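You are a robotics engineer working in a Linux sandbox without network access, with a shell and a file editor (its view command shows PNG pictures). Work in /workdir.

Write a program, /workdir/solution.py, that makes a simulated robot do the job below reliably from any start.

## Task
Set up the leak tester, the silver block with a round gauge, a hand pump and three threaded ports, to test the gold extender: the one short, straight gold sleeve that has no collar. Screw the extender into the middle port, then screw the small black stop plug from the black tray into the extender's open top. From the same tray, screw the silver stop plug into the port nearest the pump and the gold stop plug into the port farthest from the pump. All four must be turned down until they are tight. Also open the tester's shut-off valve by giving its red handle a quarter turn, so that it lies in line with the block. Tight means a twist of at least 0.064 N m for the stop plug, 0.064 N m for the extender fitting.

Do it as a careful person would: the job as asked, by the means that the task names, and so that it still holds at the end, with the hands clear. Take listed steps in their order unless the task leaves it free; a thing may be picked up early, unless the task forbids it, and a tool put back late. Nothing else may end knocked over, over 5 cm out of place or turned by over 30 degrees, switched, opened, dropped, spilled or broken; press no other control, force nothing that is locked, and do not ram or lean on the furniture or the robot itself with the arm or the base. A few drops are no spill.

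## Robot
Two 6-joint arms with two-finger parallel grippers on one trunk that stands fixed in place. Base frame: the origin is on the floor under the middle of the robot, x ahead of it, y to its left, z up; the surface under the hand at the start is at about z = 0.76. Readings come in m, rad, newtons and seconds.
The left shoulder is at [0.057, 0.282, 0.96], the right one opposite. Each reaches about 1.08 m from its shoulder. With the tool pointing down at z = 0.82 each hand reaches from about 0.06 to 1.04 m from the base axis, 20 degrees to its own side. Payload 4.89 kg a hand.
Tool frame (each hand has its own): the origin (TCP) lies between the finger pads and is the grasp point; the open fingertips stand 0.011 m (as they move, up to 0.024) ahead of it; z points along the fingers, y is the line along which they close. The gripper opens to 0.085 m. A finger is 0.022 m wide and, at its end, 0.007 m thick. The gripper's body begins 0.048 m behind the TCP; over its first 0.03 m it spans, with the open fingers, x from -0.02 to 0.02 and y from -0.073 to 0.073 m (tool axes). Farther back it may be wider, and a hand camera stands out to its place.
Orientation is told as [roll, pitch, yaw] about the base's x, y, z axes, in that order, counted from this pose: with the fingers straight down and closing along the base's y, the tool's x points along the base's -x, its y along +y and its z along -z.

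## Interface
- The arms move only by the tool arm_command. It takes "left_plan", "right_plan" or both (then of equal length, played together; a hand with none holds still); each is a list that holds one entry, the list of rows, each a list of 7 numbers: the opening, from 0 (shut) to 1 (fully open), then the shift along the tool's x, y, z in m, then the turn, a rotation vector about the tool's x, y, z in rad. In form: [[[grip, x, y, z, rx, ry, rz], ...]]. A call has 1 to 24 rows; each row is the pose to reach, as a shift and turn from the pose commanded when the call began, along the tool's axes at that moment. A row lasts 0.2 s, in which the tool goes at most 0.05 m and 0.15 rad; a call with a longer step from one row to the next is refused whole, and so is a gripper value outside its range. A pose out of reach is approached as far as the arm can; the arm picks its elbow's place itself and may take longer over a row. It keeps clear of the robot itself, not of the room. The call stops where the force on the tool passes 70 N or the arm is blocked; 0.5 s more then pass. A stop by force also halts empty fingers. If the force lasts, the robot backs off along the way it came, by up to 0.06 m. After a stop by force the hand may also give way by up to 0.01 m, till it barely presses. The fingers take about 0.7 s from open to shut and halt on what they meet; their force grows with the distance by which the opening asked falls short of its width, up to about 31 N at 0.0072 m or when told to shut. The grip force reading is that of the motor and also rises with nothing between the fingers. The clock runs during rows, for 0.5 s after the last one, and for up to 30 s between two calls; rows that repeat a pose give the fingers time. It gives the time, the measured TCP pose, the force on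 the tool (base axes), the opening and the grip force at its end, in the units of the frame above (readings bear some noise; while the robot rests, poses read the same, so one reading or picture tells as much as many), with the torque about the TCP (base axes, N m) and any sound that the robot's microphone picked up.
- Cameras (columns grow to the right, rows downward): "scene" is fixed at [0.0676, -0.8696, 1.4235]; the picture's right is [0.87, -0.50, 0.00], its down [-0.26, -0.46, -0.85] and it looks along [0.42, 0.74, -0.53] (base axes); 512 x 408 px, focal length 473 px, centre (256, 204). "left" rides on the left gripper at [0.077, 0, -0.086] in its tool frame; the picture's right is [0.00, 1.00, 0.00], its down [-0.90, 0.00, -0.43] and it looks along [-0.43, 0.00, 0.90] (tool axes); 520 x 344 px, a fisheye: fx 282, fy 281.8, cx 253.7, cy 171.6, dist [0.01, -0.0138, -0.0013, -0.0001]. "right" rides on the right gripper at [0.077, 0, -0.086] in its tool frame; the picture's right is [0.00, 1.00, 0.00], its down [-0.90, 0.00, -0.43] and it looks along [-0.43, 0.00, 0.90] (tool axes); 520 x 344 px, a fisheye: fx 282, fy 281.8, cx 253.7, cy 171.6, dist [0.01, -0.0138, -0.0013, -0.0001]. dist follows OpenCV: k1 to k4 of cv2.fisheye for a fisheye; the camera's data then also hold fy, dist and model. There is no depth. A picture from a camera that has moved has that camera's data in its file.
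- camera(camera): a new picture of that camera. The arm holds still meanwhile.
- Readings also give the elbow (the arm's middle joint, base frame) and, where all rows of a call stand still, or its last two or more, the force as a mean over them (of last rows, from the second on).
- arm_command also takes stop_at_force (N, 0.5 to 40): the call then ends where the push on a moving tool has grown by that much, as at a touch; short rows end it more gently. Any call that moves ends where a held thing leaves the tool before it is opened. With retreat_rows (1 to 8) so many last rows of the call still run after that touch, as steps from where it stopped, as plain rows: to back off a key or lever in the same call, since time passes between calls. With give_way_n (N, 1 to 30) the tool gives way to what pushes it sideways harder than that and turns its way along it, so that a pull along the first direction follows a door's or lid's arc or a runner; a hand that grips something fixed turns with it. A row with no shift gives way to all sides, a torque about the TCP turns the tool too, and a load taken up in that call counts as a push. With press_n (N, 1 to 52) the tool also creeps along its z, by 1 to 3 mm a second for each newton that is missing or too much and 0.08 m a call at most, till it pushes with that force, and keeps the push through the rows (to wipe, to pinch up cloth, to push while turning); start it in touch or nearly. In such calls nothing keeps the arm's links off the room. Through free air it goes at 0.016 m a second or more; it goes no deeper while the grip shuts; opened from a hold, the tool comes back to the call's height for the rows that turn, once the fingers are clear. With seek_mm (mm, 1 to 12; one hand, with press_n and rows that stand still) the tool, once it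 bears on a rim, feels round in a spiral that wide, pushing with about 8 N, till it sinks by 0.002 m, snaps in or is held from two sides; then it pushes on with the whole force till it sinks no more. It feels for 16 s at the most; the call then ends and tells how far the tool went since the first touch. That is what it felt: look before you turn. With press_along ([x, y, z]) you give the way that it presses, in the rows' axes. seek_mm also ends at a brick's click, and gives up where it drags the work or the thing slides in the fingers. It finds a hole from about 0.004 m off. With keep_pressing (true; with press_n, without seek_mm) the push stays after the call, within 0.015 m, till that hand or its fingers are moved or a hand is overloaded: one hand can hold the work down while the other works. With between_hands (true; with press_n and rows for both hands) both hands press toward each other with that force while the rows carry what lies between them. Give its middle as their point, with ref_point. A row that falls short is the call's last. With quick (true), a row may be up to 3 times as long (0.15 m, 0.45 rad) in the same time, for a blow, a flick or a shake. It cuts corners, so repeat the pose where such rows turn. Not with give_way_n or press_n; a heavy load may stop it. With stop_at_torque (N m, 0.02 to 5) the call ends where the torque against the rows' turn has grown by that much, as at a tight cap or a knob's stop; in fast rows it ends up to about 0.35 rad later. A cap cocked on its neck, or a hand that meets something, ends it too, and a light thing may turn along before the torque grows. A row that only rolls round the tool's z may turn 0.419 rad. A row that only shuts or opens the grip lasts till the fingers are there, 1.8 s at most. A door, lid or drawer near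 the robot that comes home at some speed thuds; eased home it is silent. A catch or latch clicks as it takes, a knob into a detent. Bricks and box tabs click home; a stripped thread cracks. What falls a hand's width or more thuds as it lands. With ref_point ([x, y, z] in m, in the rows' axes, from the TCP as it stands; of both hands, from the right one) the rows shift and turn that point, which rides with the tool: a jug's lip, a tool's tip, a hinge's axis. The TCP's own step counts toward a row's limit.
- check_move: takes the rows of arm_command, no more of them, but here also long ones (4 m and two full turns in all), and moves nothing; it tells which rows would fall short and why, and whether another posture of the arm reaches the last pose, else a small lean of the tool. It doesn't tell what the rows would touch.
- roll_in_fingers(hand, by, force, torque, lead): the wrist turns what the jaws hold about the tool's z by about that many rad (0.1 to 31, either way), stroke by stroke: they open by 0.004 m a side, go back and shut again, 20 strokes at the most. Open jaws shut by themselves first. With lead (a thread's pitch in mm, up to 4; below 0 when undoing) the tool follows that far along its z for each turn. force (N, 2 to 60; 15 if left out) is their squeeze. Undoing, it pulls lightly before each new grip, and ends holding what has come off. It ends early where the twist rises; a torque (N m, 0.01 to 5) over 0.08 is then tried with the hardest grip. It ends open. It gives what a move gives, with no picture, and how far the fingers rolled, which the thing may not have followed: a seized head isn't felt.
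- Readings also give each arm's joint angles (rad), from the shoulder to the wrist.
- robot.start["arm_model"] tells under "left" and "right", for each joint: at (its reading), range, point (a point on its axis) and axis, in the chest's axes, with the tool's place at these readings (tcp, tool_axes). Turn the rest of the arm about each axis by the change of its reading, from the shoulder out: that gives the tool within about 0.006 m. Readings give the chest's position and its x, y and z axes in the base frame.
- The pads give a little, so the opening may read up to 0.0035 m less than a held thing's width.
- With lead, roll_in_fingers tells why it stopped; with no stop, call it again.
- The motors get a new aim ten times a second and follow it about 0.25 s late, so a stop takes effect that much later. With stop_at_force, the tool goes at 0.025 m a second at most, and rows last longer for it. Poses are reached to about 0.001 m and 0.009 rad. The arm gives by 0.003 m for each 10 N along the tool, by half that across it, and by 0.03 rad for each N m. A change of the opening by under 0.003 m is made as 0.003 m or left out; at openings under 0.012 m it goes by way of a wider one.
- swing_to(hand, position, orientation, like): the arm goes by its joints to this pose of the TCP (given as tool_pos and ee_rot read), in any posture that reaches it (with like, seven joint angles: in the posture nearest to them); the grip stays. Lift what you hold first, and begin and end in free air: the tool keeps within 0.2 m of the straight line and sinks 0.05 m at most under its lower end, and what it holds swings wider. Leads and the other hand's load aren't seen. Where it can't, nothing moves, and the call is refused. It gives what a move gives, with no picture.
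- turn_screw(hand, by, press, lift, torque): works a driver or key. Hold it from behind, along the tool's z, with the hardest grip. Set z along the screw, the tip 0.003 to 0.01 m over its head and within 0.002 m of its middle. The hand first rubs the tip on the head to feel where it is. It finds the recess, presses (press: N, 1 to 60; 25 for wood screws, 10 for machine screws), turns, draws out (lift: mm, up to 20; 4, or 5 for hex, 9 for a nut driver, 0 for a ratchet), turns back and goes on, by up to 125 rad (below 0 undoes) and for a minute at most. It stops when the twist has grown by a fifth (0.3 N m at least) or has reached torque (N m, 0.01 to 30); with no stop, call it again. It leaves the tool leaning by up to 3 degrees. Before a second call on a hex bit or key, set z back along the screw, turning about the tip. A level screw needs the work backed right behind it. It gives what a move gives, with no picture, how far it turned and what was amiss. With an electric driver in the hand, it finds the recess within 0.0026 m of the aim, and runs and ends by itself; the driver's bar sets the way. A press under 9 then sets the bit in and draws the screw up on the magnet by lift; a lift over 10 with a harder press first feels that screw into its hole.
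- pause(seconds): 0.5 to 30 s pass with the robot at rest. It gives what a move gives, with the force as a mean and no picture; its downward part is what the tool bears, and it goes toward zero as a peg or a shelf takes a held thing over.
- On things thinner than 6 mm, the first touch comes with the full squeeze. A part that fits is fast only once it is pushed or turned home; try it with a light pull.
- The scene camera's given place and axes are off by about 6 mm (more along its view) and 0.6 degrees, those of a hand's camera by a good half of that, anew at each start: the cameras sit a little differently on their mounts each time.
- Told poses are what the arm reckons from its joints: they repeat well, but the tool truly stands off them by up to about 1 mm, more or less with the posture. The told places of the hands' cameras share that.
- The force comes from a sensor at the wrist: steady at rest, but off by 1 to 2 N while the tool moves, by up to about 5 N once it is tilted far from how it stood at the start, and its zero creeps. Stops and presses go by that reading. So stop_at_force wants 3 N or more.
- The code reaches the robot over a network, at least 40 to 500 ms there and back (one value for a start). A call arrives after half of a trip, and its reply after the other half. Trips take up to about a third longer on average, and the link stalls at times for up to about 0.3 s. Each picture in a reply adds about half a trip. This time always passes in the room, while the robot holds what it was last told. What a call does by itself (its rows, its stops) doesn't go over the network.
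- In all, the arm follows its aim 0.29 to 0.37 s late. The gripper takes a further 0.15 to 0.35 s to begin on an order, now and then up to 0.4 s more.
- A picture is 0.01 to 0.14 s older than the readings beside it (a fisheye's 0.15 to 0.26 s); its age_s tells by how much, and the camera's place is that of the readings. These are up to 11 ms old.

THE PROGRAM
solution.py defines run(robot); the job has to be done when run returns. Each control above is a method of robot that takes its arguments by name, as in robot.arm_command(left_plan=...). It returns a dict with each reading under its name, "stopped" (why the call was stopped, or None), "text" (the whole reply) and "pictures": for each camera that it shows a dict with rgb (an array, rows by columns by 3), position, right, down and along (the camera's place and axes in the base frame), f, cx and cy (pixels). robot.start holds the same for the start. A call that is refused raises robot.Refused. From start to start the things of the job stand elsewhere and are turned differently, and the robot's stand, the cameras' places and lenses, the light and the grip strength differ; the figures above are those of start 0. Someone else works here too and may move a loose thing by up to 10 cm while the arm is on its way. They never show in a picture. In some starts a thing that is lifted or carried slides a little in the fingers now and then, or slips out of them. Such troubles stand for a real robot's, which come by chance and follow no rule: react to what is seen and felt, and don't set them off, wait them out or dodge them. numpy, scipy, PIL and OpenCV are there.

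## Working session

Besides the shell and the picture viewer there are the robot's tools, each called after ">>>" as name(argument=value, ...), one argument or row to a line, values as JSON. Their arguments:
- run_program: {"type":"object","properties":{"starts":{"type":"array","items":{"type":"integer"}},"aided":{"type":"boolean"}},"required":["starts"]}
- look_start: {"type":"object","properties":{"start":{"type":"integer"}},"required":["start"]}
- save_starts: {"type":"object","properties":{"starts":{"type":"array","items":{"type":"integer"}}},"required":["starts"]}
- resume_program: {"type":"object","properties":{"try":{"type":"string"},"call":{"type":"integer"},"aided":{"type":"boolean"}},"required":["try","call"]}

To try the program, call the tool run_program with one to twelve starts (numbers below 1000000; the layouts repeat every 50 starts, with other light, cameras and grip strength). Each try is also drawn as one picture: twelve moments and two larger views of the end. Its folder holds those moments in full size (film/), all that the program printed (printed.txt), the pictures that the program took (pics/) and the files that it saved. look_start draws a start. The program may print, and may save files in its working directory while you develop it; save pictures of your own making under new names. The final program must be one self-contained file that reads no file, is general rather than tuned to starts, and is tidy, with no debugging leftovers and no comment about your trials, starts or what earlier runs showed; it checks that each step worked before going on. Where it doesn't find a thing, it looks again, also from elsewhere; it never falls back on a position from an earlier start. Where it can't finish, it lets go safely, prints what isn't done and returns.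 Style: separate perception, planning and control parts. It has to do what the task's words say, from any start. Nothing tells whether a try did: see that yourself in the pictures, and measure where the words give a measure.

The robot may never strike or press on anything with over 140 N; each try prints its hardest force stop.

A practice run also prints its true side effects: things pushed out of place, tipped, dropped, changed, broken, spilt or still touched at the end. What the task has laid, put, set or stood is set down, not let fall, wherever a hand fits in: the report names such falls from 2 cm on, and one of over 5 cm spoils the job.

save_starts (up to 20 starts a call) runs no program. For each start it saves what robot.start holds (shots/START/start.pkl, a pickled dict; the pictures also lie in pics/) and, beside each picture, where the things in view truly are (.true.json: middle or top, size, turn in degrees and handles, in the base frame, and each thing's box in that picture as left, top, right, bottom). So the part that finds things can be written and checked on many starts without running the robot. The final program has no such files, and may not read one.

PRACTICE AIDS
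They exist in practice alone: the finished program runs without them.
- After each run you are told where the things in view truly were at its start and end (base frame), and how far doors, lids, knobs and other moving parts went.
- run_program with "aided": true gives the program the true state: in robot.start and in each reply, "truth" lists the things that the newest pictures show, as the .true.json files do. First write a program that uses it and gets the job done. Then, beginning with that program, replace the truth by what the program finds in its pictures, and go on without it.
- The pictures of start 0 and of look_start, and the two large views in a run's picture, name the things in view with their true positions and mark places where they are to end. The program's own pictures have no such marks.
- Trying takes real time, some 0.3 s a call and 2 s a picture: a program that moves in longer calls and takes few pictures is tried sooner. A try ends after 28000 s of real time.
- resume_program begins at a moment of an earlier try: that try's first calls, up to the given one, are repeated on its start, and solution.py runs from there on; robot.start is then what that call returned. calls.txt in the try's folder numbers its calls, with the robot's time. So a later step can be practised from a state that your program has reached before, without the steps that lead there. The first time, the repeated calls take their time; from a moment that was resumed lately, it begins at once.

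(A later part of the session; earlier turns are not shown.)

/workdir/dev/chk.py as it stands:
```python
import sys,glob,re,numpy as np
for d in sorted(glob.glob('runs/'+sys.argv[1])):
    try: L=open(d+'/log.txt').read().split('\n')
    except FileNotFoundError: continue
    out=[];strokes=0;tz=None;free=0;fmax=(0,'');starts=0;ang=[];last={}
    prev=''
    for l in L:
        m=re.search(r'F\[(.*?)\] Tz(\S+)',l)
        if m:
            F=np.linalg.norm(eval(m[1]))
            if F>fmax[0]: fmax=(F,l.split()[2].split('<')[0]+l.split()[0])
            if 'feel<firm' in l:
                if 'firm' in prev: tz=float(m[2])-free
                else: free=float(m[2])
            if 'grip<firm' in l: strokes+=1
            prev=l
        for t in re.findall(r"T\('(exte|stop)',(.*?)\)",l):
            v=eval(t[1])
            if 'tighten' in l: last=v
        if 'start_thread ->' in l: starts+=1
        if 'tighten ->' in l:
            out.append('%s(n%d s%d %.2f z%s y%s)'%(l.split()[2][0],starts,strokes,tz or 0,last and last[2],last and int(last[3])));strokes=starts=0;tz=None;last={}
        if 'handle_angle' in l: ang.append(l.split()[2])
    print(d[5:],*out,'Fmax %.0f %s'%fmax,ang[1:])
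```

>>> run_program(
  starts=[83,84,85,86,87,88,89],
  aided=true,
)

```text
start 83: the program ran to its end; ended at 685 s after 329 calls; force stops 0; side effects: none; picture: runs/027_start83/film.png
truly, at the start (base frame, m): second test port middle [0.495, 0.205, 0.796], turned -90.0 degrees; extender fitting middle [0.498, -0.166, 0.77], turned 33.0 degrees; first test port middle [0.495, 0.251, 0.796], turned -90.0 degrees; third test port middle [0.495, 0.159, 0.796], turned -90.0 degrees; shut-off valve middle [0.533, 0.285, 0.809], turned to 90.0 degrees (shut 0.0, open 90.0); reservoir cap middle [0.73, 0.495, 0.946], turned -90.0 degrees; air pump plunger middle [0.533, 0.323, 0.92], slid to -0.0 (shut 0.0, open 0.05); bottle cap middle [0.79, 0.38, 0.943], turned -80.0 degrees; poly bag middle [0.531, -0.018, 0.769], turned -90.0 degrees; poly bag middle [0.519, -0.068, 0.77], turned -90.0 degrees; poly bag middle [0.583, -0.023, 0.772], turned -90.0 degrees; elbow fitting swivel middle [0.516, -0.104, 0.769], turned to -0.0 degrees (shut 0.0, open 360.0); elbow fitting middle [0.531, -0.106, 0.769], turned -90.0 degrees; poly bag middle [0.569, -0.064, 0.772], turned -91.0 degrees; elbow fitting swivel middle [0.516, -0.124, 0.769], turned to -0.0 degrees (shut 0.0, open 360.0); elbow fitting swivel middle [0.554, -0.102, 0.769], turned to -0.0 degrees (shut 0.0, open 360.0)
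truly, at the end (base frame, m): second test port middle [0.495, 0.205, 0.796], turned -90.0 degrees; extender fitting middle [0.495, 0.205, 0.806], turned 22.0 degrees; first test port middle [0.495, 0.251, 0.796], turned -90.0 degrees; third test port middle [0.495, 0.159, 0.796], turned -90.0 degrees; shut-off valve middle [0.533, 0.285, 0.809], turned to -0.0 degrees (shut 0.0, open 90.0); air pump plunger middle [0.533, 0.323, 0.92], slid to -0.0 (shut 0.0, open 0.05); radiator middle [0.525, 0.494, 0.778], turned -87.0 degrees; zip bag middle [0.538, -0.53, 0.765], turned -90.0 degrees; zip bag middle [0.517, -0.492, 0.766], turned -91.0 degrees; zip bag middle [0.533, -0.556, 0.764], turned -90.0 degrees; zip bag middle [0.556, -0.509, 0.77], turned -94.0 degrees; zip bag middle [0.557, -0.492, 0.766], turned -90.0 degrees; zip bag middle [0.537, -0.446, 0.764], turned -90.0 degrees; fitting collar middle [0.503, -0.393, 0.776], turned -90.0 degrees; barbed fitting middle [0.503, -0.393, 0.771], turned -90.0 degrees; reservoir cap middle [0.73, 0.495, 0.946], turned -90.0 degrees
truly, parts that move: shut-off valve turns from 0 (shut) to 90 (open) degrees: 90 at the start, -0 to 90 on the way, -0 at the end; air pump plunger slides from 0 (shut) to 50 (open) mm: -0 at the start, -0 to -0 on the way, -0 at the end; elbow fitting swivel turns from 0 (shut) to 360 (open) degrees: -0 at the start, -0 to -0 on the way, -0 at the end; elbow fitting swivel turns from 0 (shut) to 360 (open) degrees: -0 at the start, -0 to -0 on the way, -0 at the end; elbow fitting swivel turns from 0 (shut) to 360 (open) degrees: -0 at the start, -0 to -0 on the way, -0 at the end; vent button slides from 0 (shut) to 3 (open) mm: -0 at the start, -0 to -0 on the way, -0 at the end;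 elbow fitting swivel turns from 0 (shut) to 360 (open) degrees: -0 at the start, -0 to -0 on the way, -0 at the end; elbow fitting swivel turns from 0 (shut) to 360 (open) degrees: 0 at the start, 0 to 0 on the way, 0 at the end
[5] Done: find the leak tester.
[103] Done: screw the extender into the middle port.
[192] Done: screw the black plug into the extender.
[253] Done: screw the silver plug in near the pump.
[315] Done: screw the gold plug in far from the pump.
[327] Done: open the shut-off valve.

start 84: the program ran to its end; ended at 707 s after 303 calls; force stops 0; side effects: none; picture: runs/027_start84/film.png
truly, at the start (base frame, m): second test port middle [0.545, 0.155, 0.796], turned -90.0 degrees; extender fitting middle [0.523, -0.259, 0.77], turned 148.0 degrees; first test port middle [0.545, 0.201, 0.796], turned -90.0 degrees; third test port middle [0.545, 0.109, 0.796], turned -90.0 degrees; shut-off valve middle [0.583, 0.235, 0.809], turned to 90.0 degrees (shut 0.0, open 90.0); air pump plunger middle [0.583, 0.273, 0.92], slid to -0.0 (shut 0.0, open 0.05); reservoir cap middle [0.78, 0.445, 0.946], turned -90.0 degrees; radiator middle [0.575, 0.445, 0.778], turned -87.0 degrees; bottle cap middle [0.84, 0.33, 0.943], turned -80.0 degrees; bottle cap middle [0.82, 0.235, 0.943], turned -102.0 degrees; funnel middle [0.705, 0.295, 0.822], turned -90.0 degrees; coolant bottle middle [0.84, 0.33, 0.854], turned -80.0 degrees; poly bag middle [0.581, -0.068, 0.769], turned -90.0 degrees; stop plug middle [0.397, 0.011, 0.769], turned -37.0 degrees; poly bag middle [0.569, -0.118, 0.77], turned -90.0 degrees; distilled water bottle middle [0.82, 0.235, 0.854], turned -102.0 degrees
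truly, at the end (base frame, m): second test port middle [0.545, 0.155, 0.796], turned -90.0 degrees; extender fitting middle [0.545, 0.155, 0.806], turned 171.0 degrees; first test port middle [0.545, 0.201, 0.796], turned -90.0 degrees; third test port middle [0.545, 0.109, 0.796], turned -90.0 degrees; shut-off valve middle [0.583, 0.235, 0.809], turned to -0.0 degrees (shut 0.0, open 90.0); zip bag middle [0.567, -0.542, 0.766], turned -91.0 degrees; zip bag middle [0.588, -0.58, 0.765], turned -90.0 degrees; zip bag middle [0.606, -0.559, 0.77], turned -94.0 degrees; fitting collar middle [0.553, -0.443, 0.776], turned -90.0 degrees; zip bag middle [0.584, -0.606, 0.764], turned -90.0 degrees; zip bag middle [0.587, -0.496, 0.764], turned -90.0 degrees; barbed fitting middle [0.553, -0.443, 0.771], turned -90.0 degrees; zip bag middle [0.607, -0.541, 0.766], turned -90.0 degrees; used elbow fitting swivel middle [0.553, 0.706, 0.773], turned to -0.0 degrees (shut 0.0, open 360.0); fitting collar middle [0.545, -0.415, 0.774], turned -18.0 degrees; radiator middle [0.575, 0.445, 0.778], turned -87.0 degrees
truly, parts that move: shut-off valve turns from 0 (shut) to 90 (open) degrees: 90 at the start, -0 to 90 on the way, -0 at the end; air pump plunger slides from 0 (shut) to 50 (open) mm: -0 at the start, -0 to -0 on the way, -0 at the end; vent button slides from 0 (shut) to 3 (open) mm: -0 at the start, -0 to -0 on the way, -0 at the end; used elbow fitting swivel turns from 0 (shut) to 360 (open) degrees: -0 at the start, -0 to -0 on the way, -0 at the end; elbow fitting swivel turns from 0 (shut) to 360 (open) degrees: -0 at the start, -0 to -0 on the way, -0 at the end; elbow fitting swivel turns from 0 (shut) to 360 (open) degrees: -0 at the start, -0 to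 -0 on the way, -0 at the end; elbow fitting swivel turns from 0 (shut) to 360 (open) degrees: -0 at the start, -0 to -0 on the way, -0 at the end; elbow fitting swivel turns from 0 (shut) to 360 (open) degrees: -0 at the start, -0 to -0 on the way, -0 at the end
[5] Done: find the leak tester.
[91] Done: screw the extender into the middle port.
[167] Done: screw the black plug into the extender.
[232] Done: screw the silver plug in near the pump.
[289] Done: screw the gold plug in far from the pump.
[301] Done: open the shut-off valve.

start 85: the program ran to its end; ended at 849 s after 384 calls; force stops 0; side effects: none; picture: runs/027_start85/film.png
truly, at the start (base frame, m): second test port middle [0.495, 0.155, 0.796], turned -90.0 degrees; extender fitting middle [0.454, -0.383, 0.77], turned -170.0 degrees; first test port middle [0.495, 0.201, 0.796], turned -90.0 degrees; third test port middle [0.495, 0.109, 0.796], turned -90.0 degrees; shut-off valve middle [0.533, 0.235, 0.809], turned to 90.0 degrees (shut 0.0, open 90.0); air pump plunger middle [0.533, 0.273, 0.92], slid to -0.0 (shut 0.0, open 0.05); reservoir cap middle [0.73, 0.445, 0.946], turned -90.0 degrees; bottle cap middle [0.79, 0.33, 0.943], turned -80.0 degrees; bottle cap middle [0.77, 0.235, 0.943], turned -102.0 degrees; radiator middle [0.525, 0.445, 0.778], turned -87.0 degrees; funnel middle [0.655, 0.295, 0.822], turned -90.0 degrees; poly bag middle [0.531, -0.068, 0.769], turned -90.0 degrees; poly bag middle [0.519, -0.118, 0.77], turned -90.0 degrees; poly bag middle [0.583, -0.073, 0.772], turned -90.0 degrees; elbow fitting swivel middle [0.516, -0.154, 0.769], turned to -0.0 degrees (shut 0.0, open 360.0); poly bag middle [0.569, -0.114, 0.772],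 turned -91.0 degrees
truly, at the end (base frame, m): second test port middle [0.495, 0.155, 0.796], turned -90.0 degrees; extender fitting middle [0.495, 0.155, 0.806], turned -145.0 degrees; first test port middle [0.495, 0.201, 0.796], turned -90.0 degrees; third test port middle [0.495, 0.109, 0.796], turned -90.0 degrees; shut-off valve middle [0.533, 0.235, 0.809], turned to -0.0 degrees (shut 0.0, open 90.0); zip bag middle [0.517, -0.542, 0.766], turned -91.0 degrees; zip bag middle [0.538, -0.58, 0.765], turned -90.0 degrees; zip bag middle [0.556, -0.559, 0.77], turned -94.0 degrees; zip bag middle [0.534, -0.606, 0.764], turned -90.0 degrees; fitting collar middle [0.503, -0.443, 0.776], turned -90.0 degrees; zip bag middle [0.537, -0.496, 0.764], turned -90.0 degrees; zip bag middle [0.557, -0.541, 0.766], turned -90.0 degrees; barbed fitting middle [0.503, -0.443, 0.771], turned -90.0 degrees; radiator middle [0.525, 0.445, 0.778], turned -87.0 degrees; used elbow fitting swivel middle [0.503, 0.706, 0.773], turned to -0.0 degrees (shut 0.0, open 360.0); fitting collar middle [0.495, -0.415, 0.774], turned -18.0 degrees
truly, parts that move: shut-off valve turns from 0 (shut) to 90 (open) degrees: 90 at the start, -0 to 90 on the way, -0 at the end; air pump plunger slides from 0 (shut) to 50 (open) mm: -0 at the start, -0 to -0 on the way, -0 at the end; elbow fitting swivel turns from 0 (shut) to 360 (open) degrees: -0 at the start, -0 to -0 on the way, -0 at the end; vent button slides from 0 (shut) to 3 (open) mm: -0 at the start, -0 to -0 on the way, -0 at the end; used elbow fitting swivel turns from 0 (shut) to 360 (open) degrees: -0 at the start, -0 to -0 on the way, -0 at the end; elbow fitting swivel turns from 0 (shut) to 360 (open) degrees: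 -0 at the start, -0 to -0 on the way, -0 at the end; elbow fitting swivel turns from 0 (shut) to 360 (open) degrees: -0 at the start, -0 to -0 on the way, -0 at the end; elbow fitting swivel turns from 0 (shut) to 360 (open) degrees: -0 at the start, -0 to -0 on the way, -0 at the end
[5] Done: find the leak tester.
[117] Done: screw the extender into the middle port.
[223] Done: screw the black plug into the extender.
[299] Done: screw the silver plug in near the pump.
[370] Done: screw the gold plug in far from the pump.
[382] Done: open the shut-off valve.

start 86: the program ran to its end; ended at 669 s after 326 calls; force stops 0; side effects: none; picture: runs/027_start86/film.png
truly, at the start (base frame, m): second test port middle [0.495, 0.105, 0.796], turned -90.0 degrees; extender fitting middle [0.454, -0.193, 0.77], turned 77.0 degrees; first test port middle [0.495, 0.151, 0.796], turned -90.0 degrees; third test port middle [0.495, 0.059, 0.796], turned -90.0 degrees; shut-off valve middle [0.533, 0.185, 0.809], turned to 90.0 degrees (shut 0.0, open 90.0); reservoir cap middle [0.73, 0.395, 0.946], turned -90.0 degrees; air pump plunger middle [0.533, 0.223, 0.92], slid to -0.0 (shut 0.0, open 0.05); bottle cap middle [0.79, 0.28, 0.943], turned -80.0 degrees; bottle cap middle [0.77, 0.185, 0.943], turned -102.0 degrees; funnel middle [0.655, 0.245, 0.822], turned -90.0 degrees; coolant bottle middle [0.79, 0.28, 0.854], turned -80.0 degrees; radiator middle [0.525, 0.395, 0.778], turned -87.0 degrees; distilled water bottle middle [0.77, 0.185, 0.854], turned -102.0 degrees; flow wheel middle [0.725, 0.495, 0.814], turned to 0.0 degrees (shut 0.0, open 360.0); poly bag middle [0.531, -0.118, 0.769], turned -90.0 degrees; poly bag middle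 [0.583, -0.123, 0.772], turned -90.0 degrees
truly, at the end (base frame, m): second test port middle [0.495, 0.105, 0.796], turned -90.0 degrees; extender fitting middle [0.495, 0.105, 0.806], turned 82.0 degrees; first test port middle [0.495, 0.151, 0.796], turned -90.0 degrees; third test port middle [0.495, 0.059, 0.796], turned -90.0 degrees; shut-off valve middle [0.533, 0.185, 0.809], turned to -0.0 degrees (shut 0.0, open 90.0); fitting collar middle [0.503, -0.493, 0.776], turned -90.0 degrees; zip bag middle [0.517, -0.592, 0.766], turned -91.0 degrees; barbed fitting middle [0.503, -0.493, 0.771], turned -90.0 degrees; used elbow fitting swivel middle [0.503, 0.656, 0.773], turned to -0.0 degrees (shut 0.0, open 360.0); fitting collar middle [0.495, -0.465, 0.774], turned -18.0 degrees; zip bag middle [0.556, -0.609, 0.77], turned -94.0 degrees; used elbow fitting middle [0.518, 0.657, 0.772], turned -84.0 degrees; zip bag middle [0.537, -0.546, 0.764], turned -90.0 degrees; zip bag middle [0.538, -0.63, 0.765], turned -90.0 degrees; fitting collar middle [0.52, -0.466, 0.774], turned 10.0 degrees; fitting collar middle [0.494, -0.437, 0.774], turned -16.0 degrees
truly, parts that move: shut-off valve turns from 0 (shut) to 90 (open) degrees: 90 at the start, -0 to 90 on the way, -0 at the end; air pump plunger slides from 0 (shut) to 50 (open) mm: -0 at the start, -0 to -0 on the way, -0 at the end; flow wheel turns from 0 (shut) to 360 (open) degrees: 0 at the start, 0 to 0 on the way, 0 at the end; vent button slides from 0 (shut) to 3 (open) mm: -0 at the start, -0 to -0 on the way, -0 at the end; used elbow fitting swivel turns from 0 (shut) to 360 (open) degrees: -0 at the start, -0 to -0 on the way, -0 at the end; used elbow fitting swivel turns from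 0 (shut) to 360 (open) degrees: -0 at the start, -0 to -0 on the way, -0 at the end; elbow fitting swivel turns from 0 (shut) to 360 (open) degrees: -0 at the start, -0 to -0 on the way, -0 at the end; elbow fitting swivel turns from 0 (shut) to 360 (open) degrees: -0 at the start, -0 to -0 on the way, -0 at the end
[5] Done: find the leak tester.
[106] Done: screw the extender into the middle port.
[188] Done: screw the black plug into the extender.
[242] Done: screw the silver plug in near the pump.
[312] Done: screw the gold plug in far from the pump.
[324] Done: open the shut-off valve.

start 87: the program ran to its end; ended at 714 s after 336 calls; force stops 0; side effects: none; picture: runs/027_start87/film.png
truly, at the start (base frame, m): second test port middle [0.495, 0.205, 0.796], turned -90.0 degrees; extender fitting middle [0.479, -0.229, 0.77], turned -84.0 degrees; first test port middle [0.495, 0.251, 0.796], turned -90.0 degrees; third test port middle [0.495, 0.159, 0.796], turned -90.0 degrees; shut-off valve middle [0.533, 0.285, 0.809], turned to 90.0 degrees (shut 0.0, open 90.0); reservoir cap middle [0.73, 0.495, 0.946], turned -90.0 degrees; air pump plunger middle [0.533, 0.323, 0.92], slid to -0.0 (shut 0.0, open 0.05); flow wheel middle [0.725, 0.595, 0.814], turned to 0.0 degrees (shut 0.0, open 360.0); radiator middle [0.525, 0.495, 0.778], turned -87.0 degrees; cleaning cloth middle [0.584, 0.653, 0.763], its own corners [[0.518, 0.719, 0.761], [0.517, 0.713, 0.763], [0.521, 0.714, 0.764], [0.525, 0.718, 0.766]], 26% lying open; bottle cap middle [0.79, 0.38, 0.943], turned -80.0 degrees; fan switch middle [0.684, 0.768, 0.834], turned to -24.0 degrees (shut -24.0, open 24.0); radiator fan middle [0.802, 0.65, 0.85], turned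 to 0.0 degrees (shut 0.0, open 360.0); pump switch middle [0.684, 0.8, 0.834], turned to -24.0 degrees (shut -24.0, open 24.0); used elbow fitting middle [0.518, 0.757, 0.772], turned -84.0 degrees; used elbow fitting swivel middle [0.503, 0.756, 0.773], turned to -0.0 degrees (shut 0.0, open 360.0)
truly, at the end (base frame, m): second test port middle [0.495, 0.205, 0.796], turned -90.0 degrees; extender fitting middle [0.495, 0.205, 0.806], turned -62.0 degrees; first test port middle [0.495, 0.251, 0.796], turned -90.0 degrees; third test port middle [0.495, 0.159, 0.796], turned -90.0 degrees; shut-off valve middle [0.533, 0.285, 0.809], turned to -0.0 degrees (shut 0.0, open 90.0); air pump plunger middle [0.533, 0.323, 0.92], slid to -0.0 (shut 0.0, open 0.05); zip bag middle [0.538, -0.53, 0.765], turned -90.0 degrees; zip bag middle [0.517, -0.492, 0.766], turned -91.0 degrees; radiator middle [0.525, 0.495, 0.778], turned -87.0 degrees; zip bag middle [0.534, -0.556, 0.764], turned -90.0 degrees; zip bag middle [0.556, -0.509, 0.77], turned -94.0 degrees; zip bag middle [0.557, -0.491, 0.766], turned -90.0 degrees; zip bag middle [0.537, -0.446, 0.764], turned -90.0 degrees; fitting collar middle [0.503, -0.393, 0.776], turned -90.0 degrees; barbed fitting middle [0.503, -0.393, 0.771], turned -90.0 degrees; reservoir cap middle [0.73, 0.495, 0.946], turned -90.0 degrees
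truly, parts that move: shut-off valve turns from 0 (shut) to 90 (open) degrees: 90 at the start, -0 to 90 on the way, -0 at the end; air pump plunger slides from 0 (shut) to 50 (open) mm: -0 at the start, -0 to -0 on the way, -0 at the end; flow wheel turns from 0 (shut) to 360 (open) degrees: 0 at the start, 0 to 0 on the way, 0 at the end; fan switch turns from -24 (shut) to 24 (open) degrees: -24 at the start, -24 to -24 on the way, -24 at the end; radiator fan turns from 0 (shut) to 360 (open) degrees: 0 at the start, 0 to 0 on the way, 0 at the end; pump switch turns from -24 (shut) to 24 (open) degrees: -24 at the start, -24 to -24 on the way, -24 at the end; used elbow fitting swivel turns from 0 (shut) to 360 (open) degrees: -0 at the start, -0 to -0 on the way, -0 at the end; vent button slides from 0 (shut) to 3 (open) mm: -0 at the start, -0 to -0 on the way, -0 at the end
[5] Done: find the leak tester.
[103] Done: screw the extender into the middle port.
[192] Done: screw the black plug into the extender.
[257] Done: screw the silver plug in near the pump.
[322] Done: screw the gold plug in far from the pump.
[334] Done: open the shut-off valve.

start 88: the program ran to its end; ended at 851 s after 431 calls; force stops 0; side effects: none; picture: runs/027_start88/film.png
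truly, at the start (base frame, m): second test port middle [0.545, 0.105, 0.796], turned -90.0 degrees; extender fitting middle [0.508, -0.214, 0.77], turned 43.0 degrees; first test port middle [0.545, 0.151, 0.796], turned -90.0 degrees; third test port middle [0.545, 0.059, 0.796], turned -90.0 degrees; shut-off valve middle [0.583, 0.185, 0.809], turned to 90.0 degrees (shut 0.0, open 90.0); air pump plunger middle [0.583, 0.223, 0.92], slid to -0.0 (shut 0.0, open 0.05); reservoir cap middle [0.78, 0.395, 0.946], turned -90.0 degrees; bottle cap middle [0.84, 0.28, 0.943], turned -80.0 degrees; bottle cap middle [0.82, 0.185, 0.943], turned -102.0 degrees; funnel middle [0.705, 0.245, 0.822], turned -90.0 degrees; coolant bottle middle [0.84, 0.28, 0.854], turned -80.0 degrees; distilled water bottle middle [0.82, 0.185, 0.854], turned -102.0 degrees; radiator middle [0.575, 0.395, 0.778], turned -87.0 degrees; flow wheel middle [0.775, 0.495, 0.814], turned to 0.0 degrees (shut 0.0, open 360.0); elbow fitting swivel middle [0.566, -0.204, 0.769], turned to -0.0 degrees (shut 0.0, open 360.0); poly bag middle [0.569, -0.168, 0.77], turned -90.0 degrees
truly, at the end (base frame, m): second test port middle [0.545, 0.105, 0.796], turned -90.0 degrees; extender fitting middle [0.545, 0.105, 0.806], turned 66.0 degrees; first test port middle [0.545, 0.151, 0.796], turned -90.0 degrees; third test port middle [0.545, 0.059, 0.796], turned -90.0 degrees; shut-off valve middle [0.583, 0.185, 0.809], turned to -0.0 degrees (shut 0.0, open 90.0); fitting collar middle [0.553, -0.493, 0.776], turned -90.0 degrees; zip bag middle [0.567, -0.592, 0.766], turned -91.0 degrees; fitting collar middle [0.545, -0.465, 0.774], turned -18.0 degrees; used elbow fitting swivel middle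 [0.553, 0.656, 0.773], turned to -0.0 degrees (shut 0.0, open 360.0); zip bag middle [0.588, -0.63, 0.765], turned -90.0 degrees; fitting collar middle [0.544, -0.437, 0.774], turned -16.0 degrees; zip bag middle [0.587, -0.546, 0.764], turned -90.0 degrees; used elbow fitting middle [0.568, 0.657, 0.772], turned -84.0 degrees; zip bag middle [0.606, -0.609, 0.77], turned -94.0 degrees; fitting collar middle [0.57, -0.466, 0.774], turned 10.0 degrees; used elbow fitting swivel middle [0.549, 0.696, 0.773], turned to -0.0 degrees (shut 0.0, open 360.0)
truly, parts that move: shut-off valve turns from 0 (shut) to 90 (open) degrees: 90 at the start, -0 to 90 on the way, -0 at the end; air pump plunger slides from 0 (shut) to 50 (open) mm: -0 at the start, -0 to -0 on the way, -0 at the end; flow wheel turns from 0 (shut) to 360 (open) degrees: 0 at the start, 0 to 0 on the way, 0 at the end; elbow fitting swivel turns from 0 (shut) to 360 (open) degrees: -0 at the start, -0 to -0 on the way, -0 at the end; vent button slides from 0 (shut) to 3 (open) mm: -0 at the start, -0 to -0 on the way, -0 at the end; used elbow fitting swivel turns from 0 (shut) to 360 (open) degrees: -0 at the start, -0 to -0 on the way, -0 at the end; elbow fitting swivel turns from 0 (shut) to 360 (open) degrees: -0 at the start, -0 to -0 on the way, -0 at the end; elbow fitting swivel turns from 0 (shut) to 360 (open) degrees: -0 at the start, -0 to -0 on the way, -0 at the end
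[5] Done: find the leak tester.
[95] Done: screw the extender into the middle port.
[224] Done: screw the black plug into the extender.
[321] Done: screw the silver plug in near the pump.
[417] Done: screw the gold plug in far from the pump.
[429] Done: open the shut-off valve.

start 89: the program ran to its end; ended at 760 s after 335 calls; force stops 0; side effects: none; picture: runs/027_start89/film.png
truly, at the start (base frame, m): second test port middle [0.495, 0.105, 0.796], turned -90.0 degrees; extender fitting middle [0.468, -0.537, 0.77], turned -88.0 degrees; first test port middle [0.495, 0.151, 0.796], turned -90.0 degrees; third test port middle [0.495, 0.059, 0.796], turned -90.0 degrees; shut-off valve middle [0.533, 0.185, 0.809], turned to 90.0 degrees (shut 0.0, open 90.0); air pump plunger middle [0.533, 0.223, 0.92], slid to -0.0 (shut 0.0, open 0.05); bottle cap middle [0.77, 0.185, 0.943], turned -102.0 degrees; poly bag middle [0.569, -0.164, 0.772], turned -91.0 degrees; poly bag middle [0.583, -0.123, 0.772], turned -90.0 degrees; poly bag middle [0.519, -0.168, 0.77], turned -90.0 degrees; elbow fitting swivel middle [0.554, -0.202, 0.769], turned to -0.0 degrees (shut 0.0, open 360.0); elbow fitting swivel middle [0.516, -0.204, 0.769], turned to -0.0 degrees (shut 0.0, open 360.0); elbow fitting middle [0.531, -0.206, 0.769], turned -90.0 degrees; elbow fitting middle [0.569, -0.202, 0.77], turned -45.0 degrees; elbow fitting swivel middle [0.554, -0.221, 0.769], turned to 0.0 degrees (shut 0.0, open 360.0); elbow fitting middle [0.569, -0.221, 0.77], turned -67.0 degrees
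truly, at the end (base frame, m): second test port middle [0.495, 0.105, 0.796], turned -90.0 degrees; extender fitting middle [0.495, 0.105, 0.806], turned -65.0 degrees; first test port middle [0.495, 0.151, 0.796], turned -90.0 degrees; third test port middle [0.495, 0.059, 0.796], turned -90.0 degrees; shut-off valve middle [0.533, 0.185, 0.809], turned to -0.0 degrees (shut 0.0, open 90.0); fitting collar middle [0.503, -0.493, 0.776], turned -90.0 degrees; zip bag middle [0.517, -0.592, 0.766], turned -91.0 degrees; barbed fitting middle [0.503, -0.493, 0.771], turned -90.0 degrees; used elbow fitting swivel middle [0.503, 0.656, 0.773], turned to -0.0 degrees (shut 0.0, open 360.0); fitting collar middle [0.495, -0.465, 0.774], turned -18.0 degrees; zip bag middle [0.556, -0.609, 0.77], turned -94.0 degrees; used elbow fitting middle [0.518, 0.657, 0.772], turned -84.0 degrees; zip bag middle [0.537, -0.546, 0.764], turned -90.0 degrees; zip bag middle [0.538, -0.63, 0.765], turned -90.0 degrees; hose fitting middle [0.495, -0.465, 0.769], turned -18.0 degrees; fitting collar middle [0.52, -0.466, 0.774], turned 10.0 degrees
truly, parts that move: shut-off valve turns from 0 (shut) to 90 (open) degrees: 90 at the start, -0 to 90 on the way, -0 at the end; air pump plunger slides from 0 (shut) to 50 (open) mm: -0 at the start, -0 to -0 on the way, -0 at the end; elbow fitting swivel turns from 0 (shut) to 360 (open) degrees: -0 at the start, -0 to -0 on the way, -0 at the end; elbow fitting swivel turns from 0 (shut) to 360 (open) degrees: -0 at the start, -0 to -0 on the way, -0 at the end; elbow fitting swivel turns from 0 (shut) to 360 (open) degrees: 0 at the start, 0 to 0 on the way, 0 at the end; vent button slides from 0 (shut) to 3 (open) mm: -0 at the start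, -0 to -0 on the way, -0 at the end; used elbow fitting swivel turns from 0 (shut) to 360 (open) degrees: -0 at the start, -0 to -0 on the way, -0 at the end; elbow fitting swivel turns from 0 (shut) to 360 (open) degrees: -0 at the start, -0 to -0 on the way, -0 at the end
[5] Done: find the leak tester.
[99] Done: screw the extender into the middle port.
[197] Done: screw the black plug into the extender.
[259] Done: screw the silver plug in near the pump.
[321] Done: screw the gold plug in far from the pump.
[333] Done: open the shut-off valve.
```

```bash
cd /workdir && wc dev/sol.py && cat dev/build.sh && ls runs | tail -15 && python3 dev/chk.py '027*'
```

```text
 1543  8532 71662 dev/sol.py
cat dev/sol.py $1 dev/wrap.py > solution.py && python3 -c "import ast;ast.parse(open('solution.py').read())"
025_start70
025_start76
025_start77
025_start78
025_start79
026_start80
026_start81
026_start82
027_start83
027_start84
027_start85
027_start86
027_start87
027_start88
027_start89
027_start83 N(n1 s4 0.17 z0.807 y22) N(n1 s4 0.14 z0.817 y-63) N(n1 s3 0.24 z0.802 y-55) N(n1 s3 0.13 z0.802 y73) Fmax 9 nudge209 ['0.0']
027_start84 N(n1 s3 0.24 z0.806 y171) N(n1 s3 0.13 z0.817 y-57) N(n1 s3 0.13 z0.802 y-59) N(n1 s3 0.13 z0.802 y59) Fmax 10 probe296 ['0.0175']
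027_start85 N(n1 s5 0.13 z0.806 y-145) N(n1 s4 0.17 z0.817 y-64) N(n1 s4 0.16 z0.802 y-56) N(n1 s4 0.16 z0.802 y67) Fmax 8 probe377 ['0.0175']
027_start86 N(n1 s3 0.17 z0.807 y82) N(n1 s3 0.22 z0.817 y-63) N(n1 s3 0.13 z0.802 y-52) N(n1 s3 0.18 z0.802 y66) Fmax 11 probe319 ['0.0']
027_start87 N(n1 s4 0.14 z0.806 y-62) N(n1 s4 0.18 z0.817 y-53) N(n1 s3 0.13 z0.802 y-59) N(n1 s4 0.21 z0.802 y56) Fmax 9 nudge50 ['0.0175']
027_start88 N(n1 s3 0.15 z0.806 y66) N(n1 s8 0.13 z0.817 y-64) N(n1 s5 0.13 z0.802 y-46) N(n1 s7 0.15 z0.802 y77) Fmax 9 nudge49 ['0.0698']
027_start89 N(n1 s3 0.15 z0.806 y-65) N(n1 s3 0.19 z0.817 y-49) N(n1 s3 0.15 z0.802 y-56) N(n1 s3 0.15 z0.802 y67) Fmax 9 probe328 ['0.0349']
```

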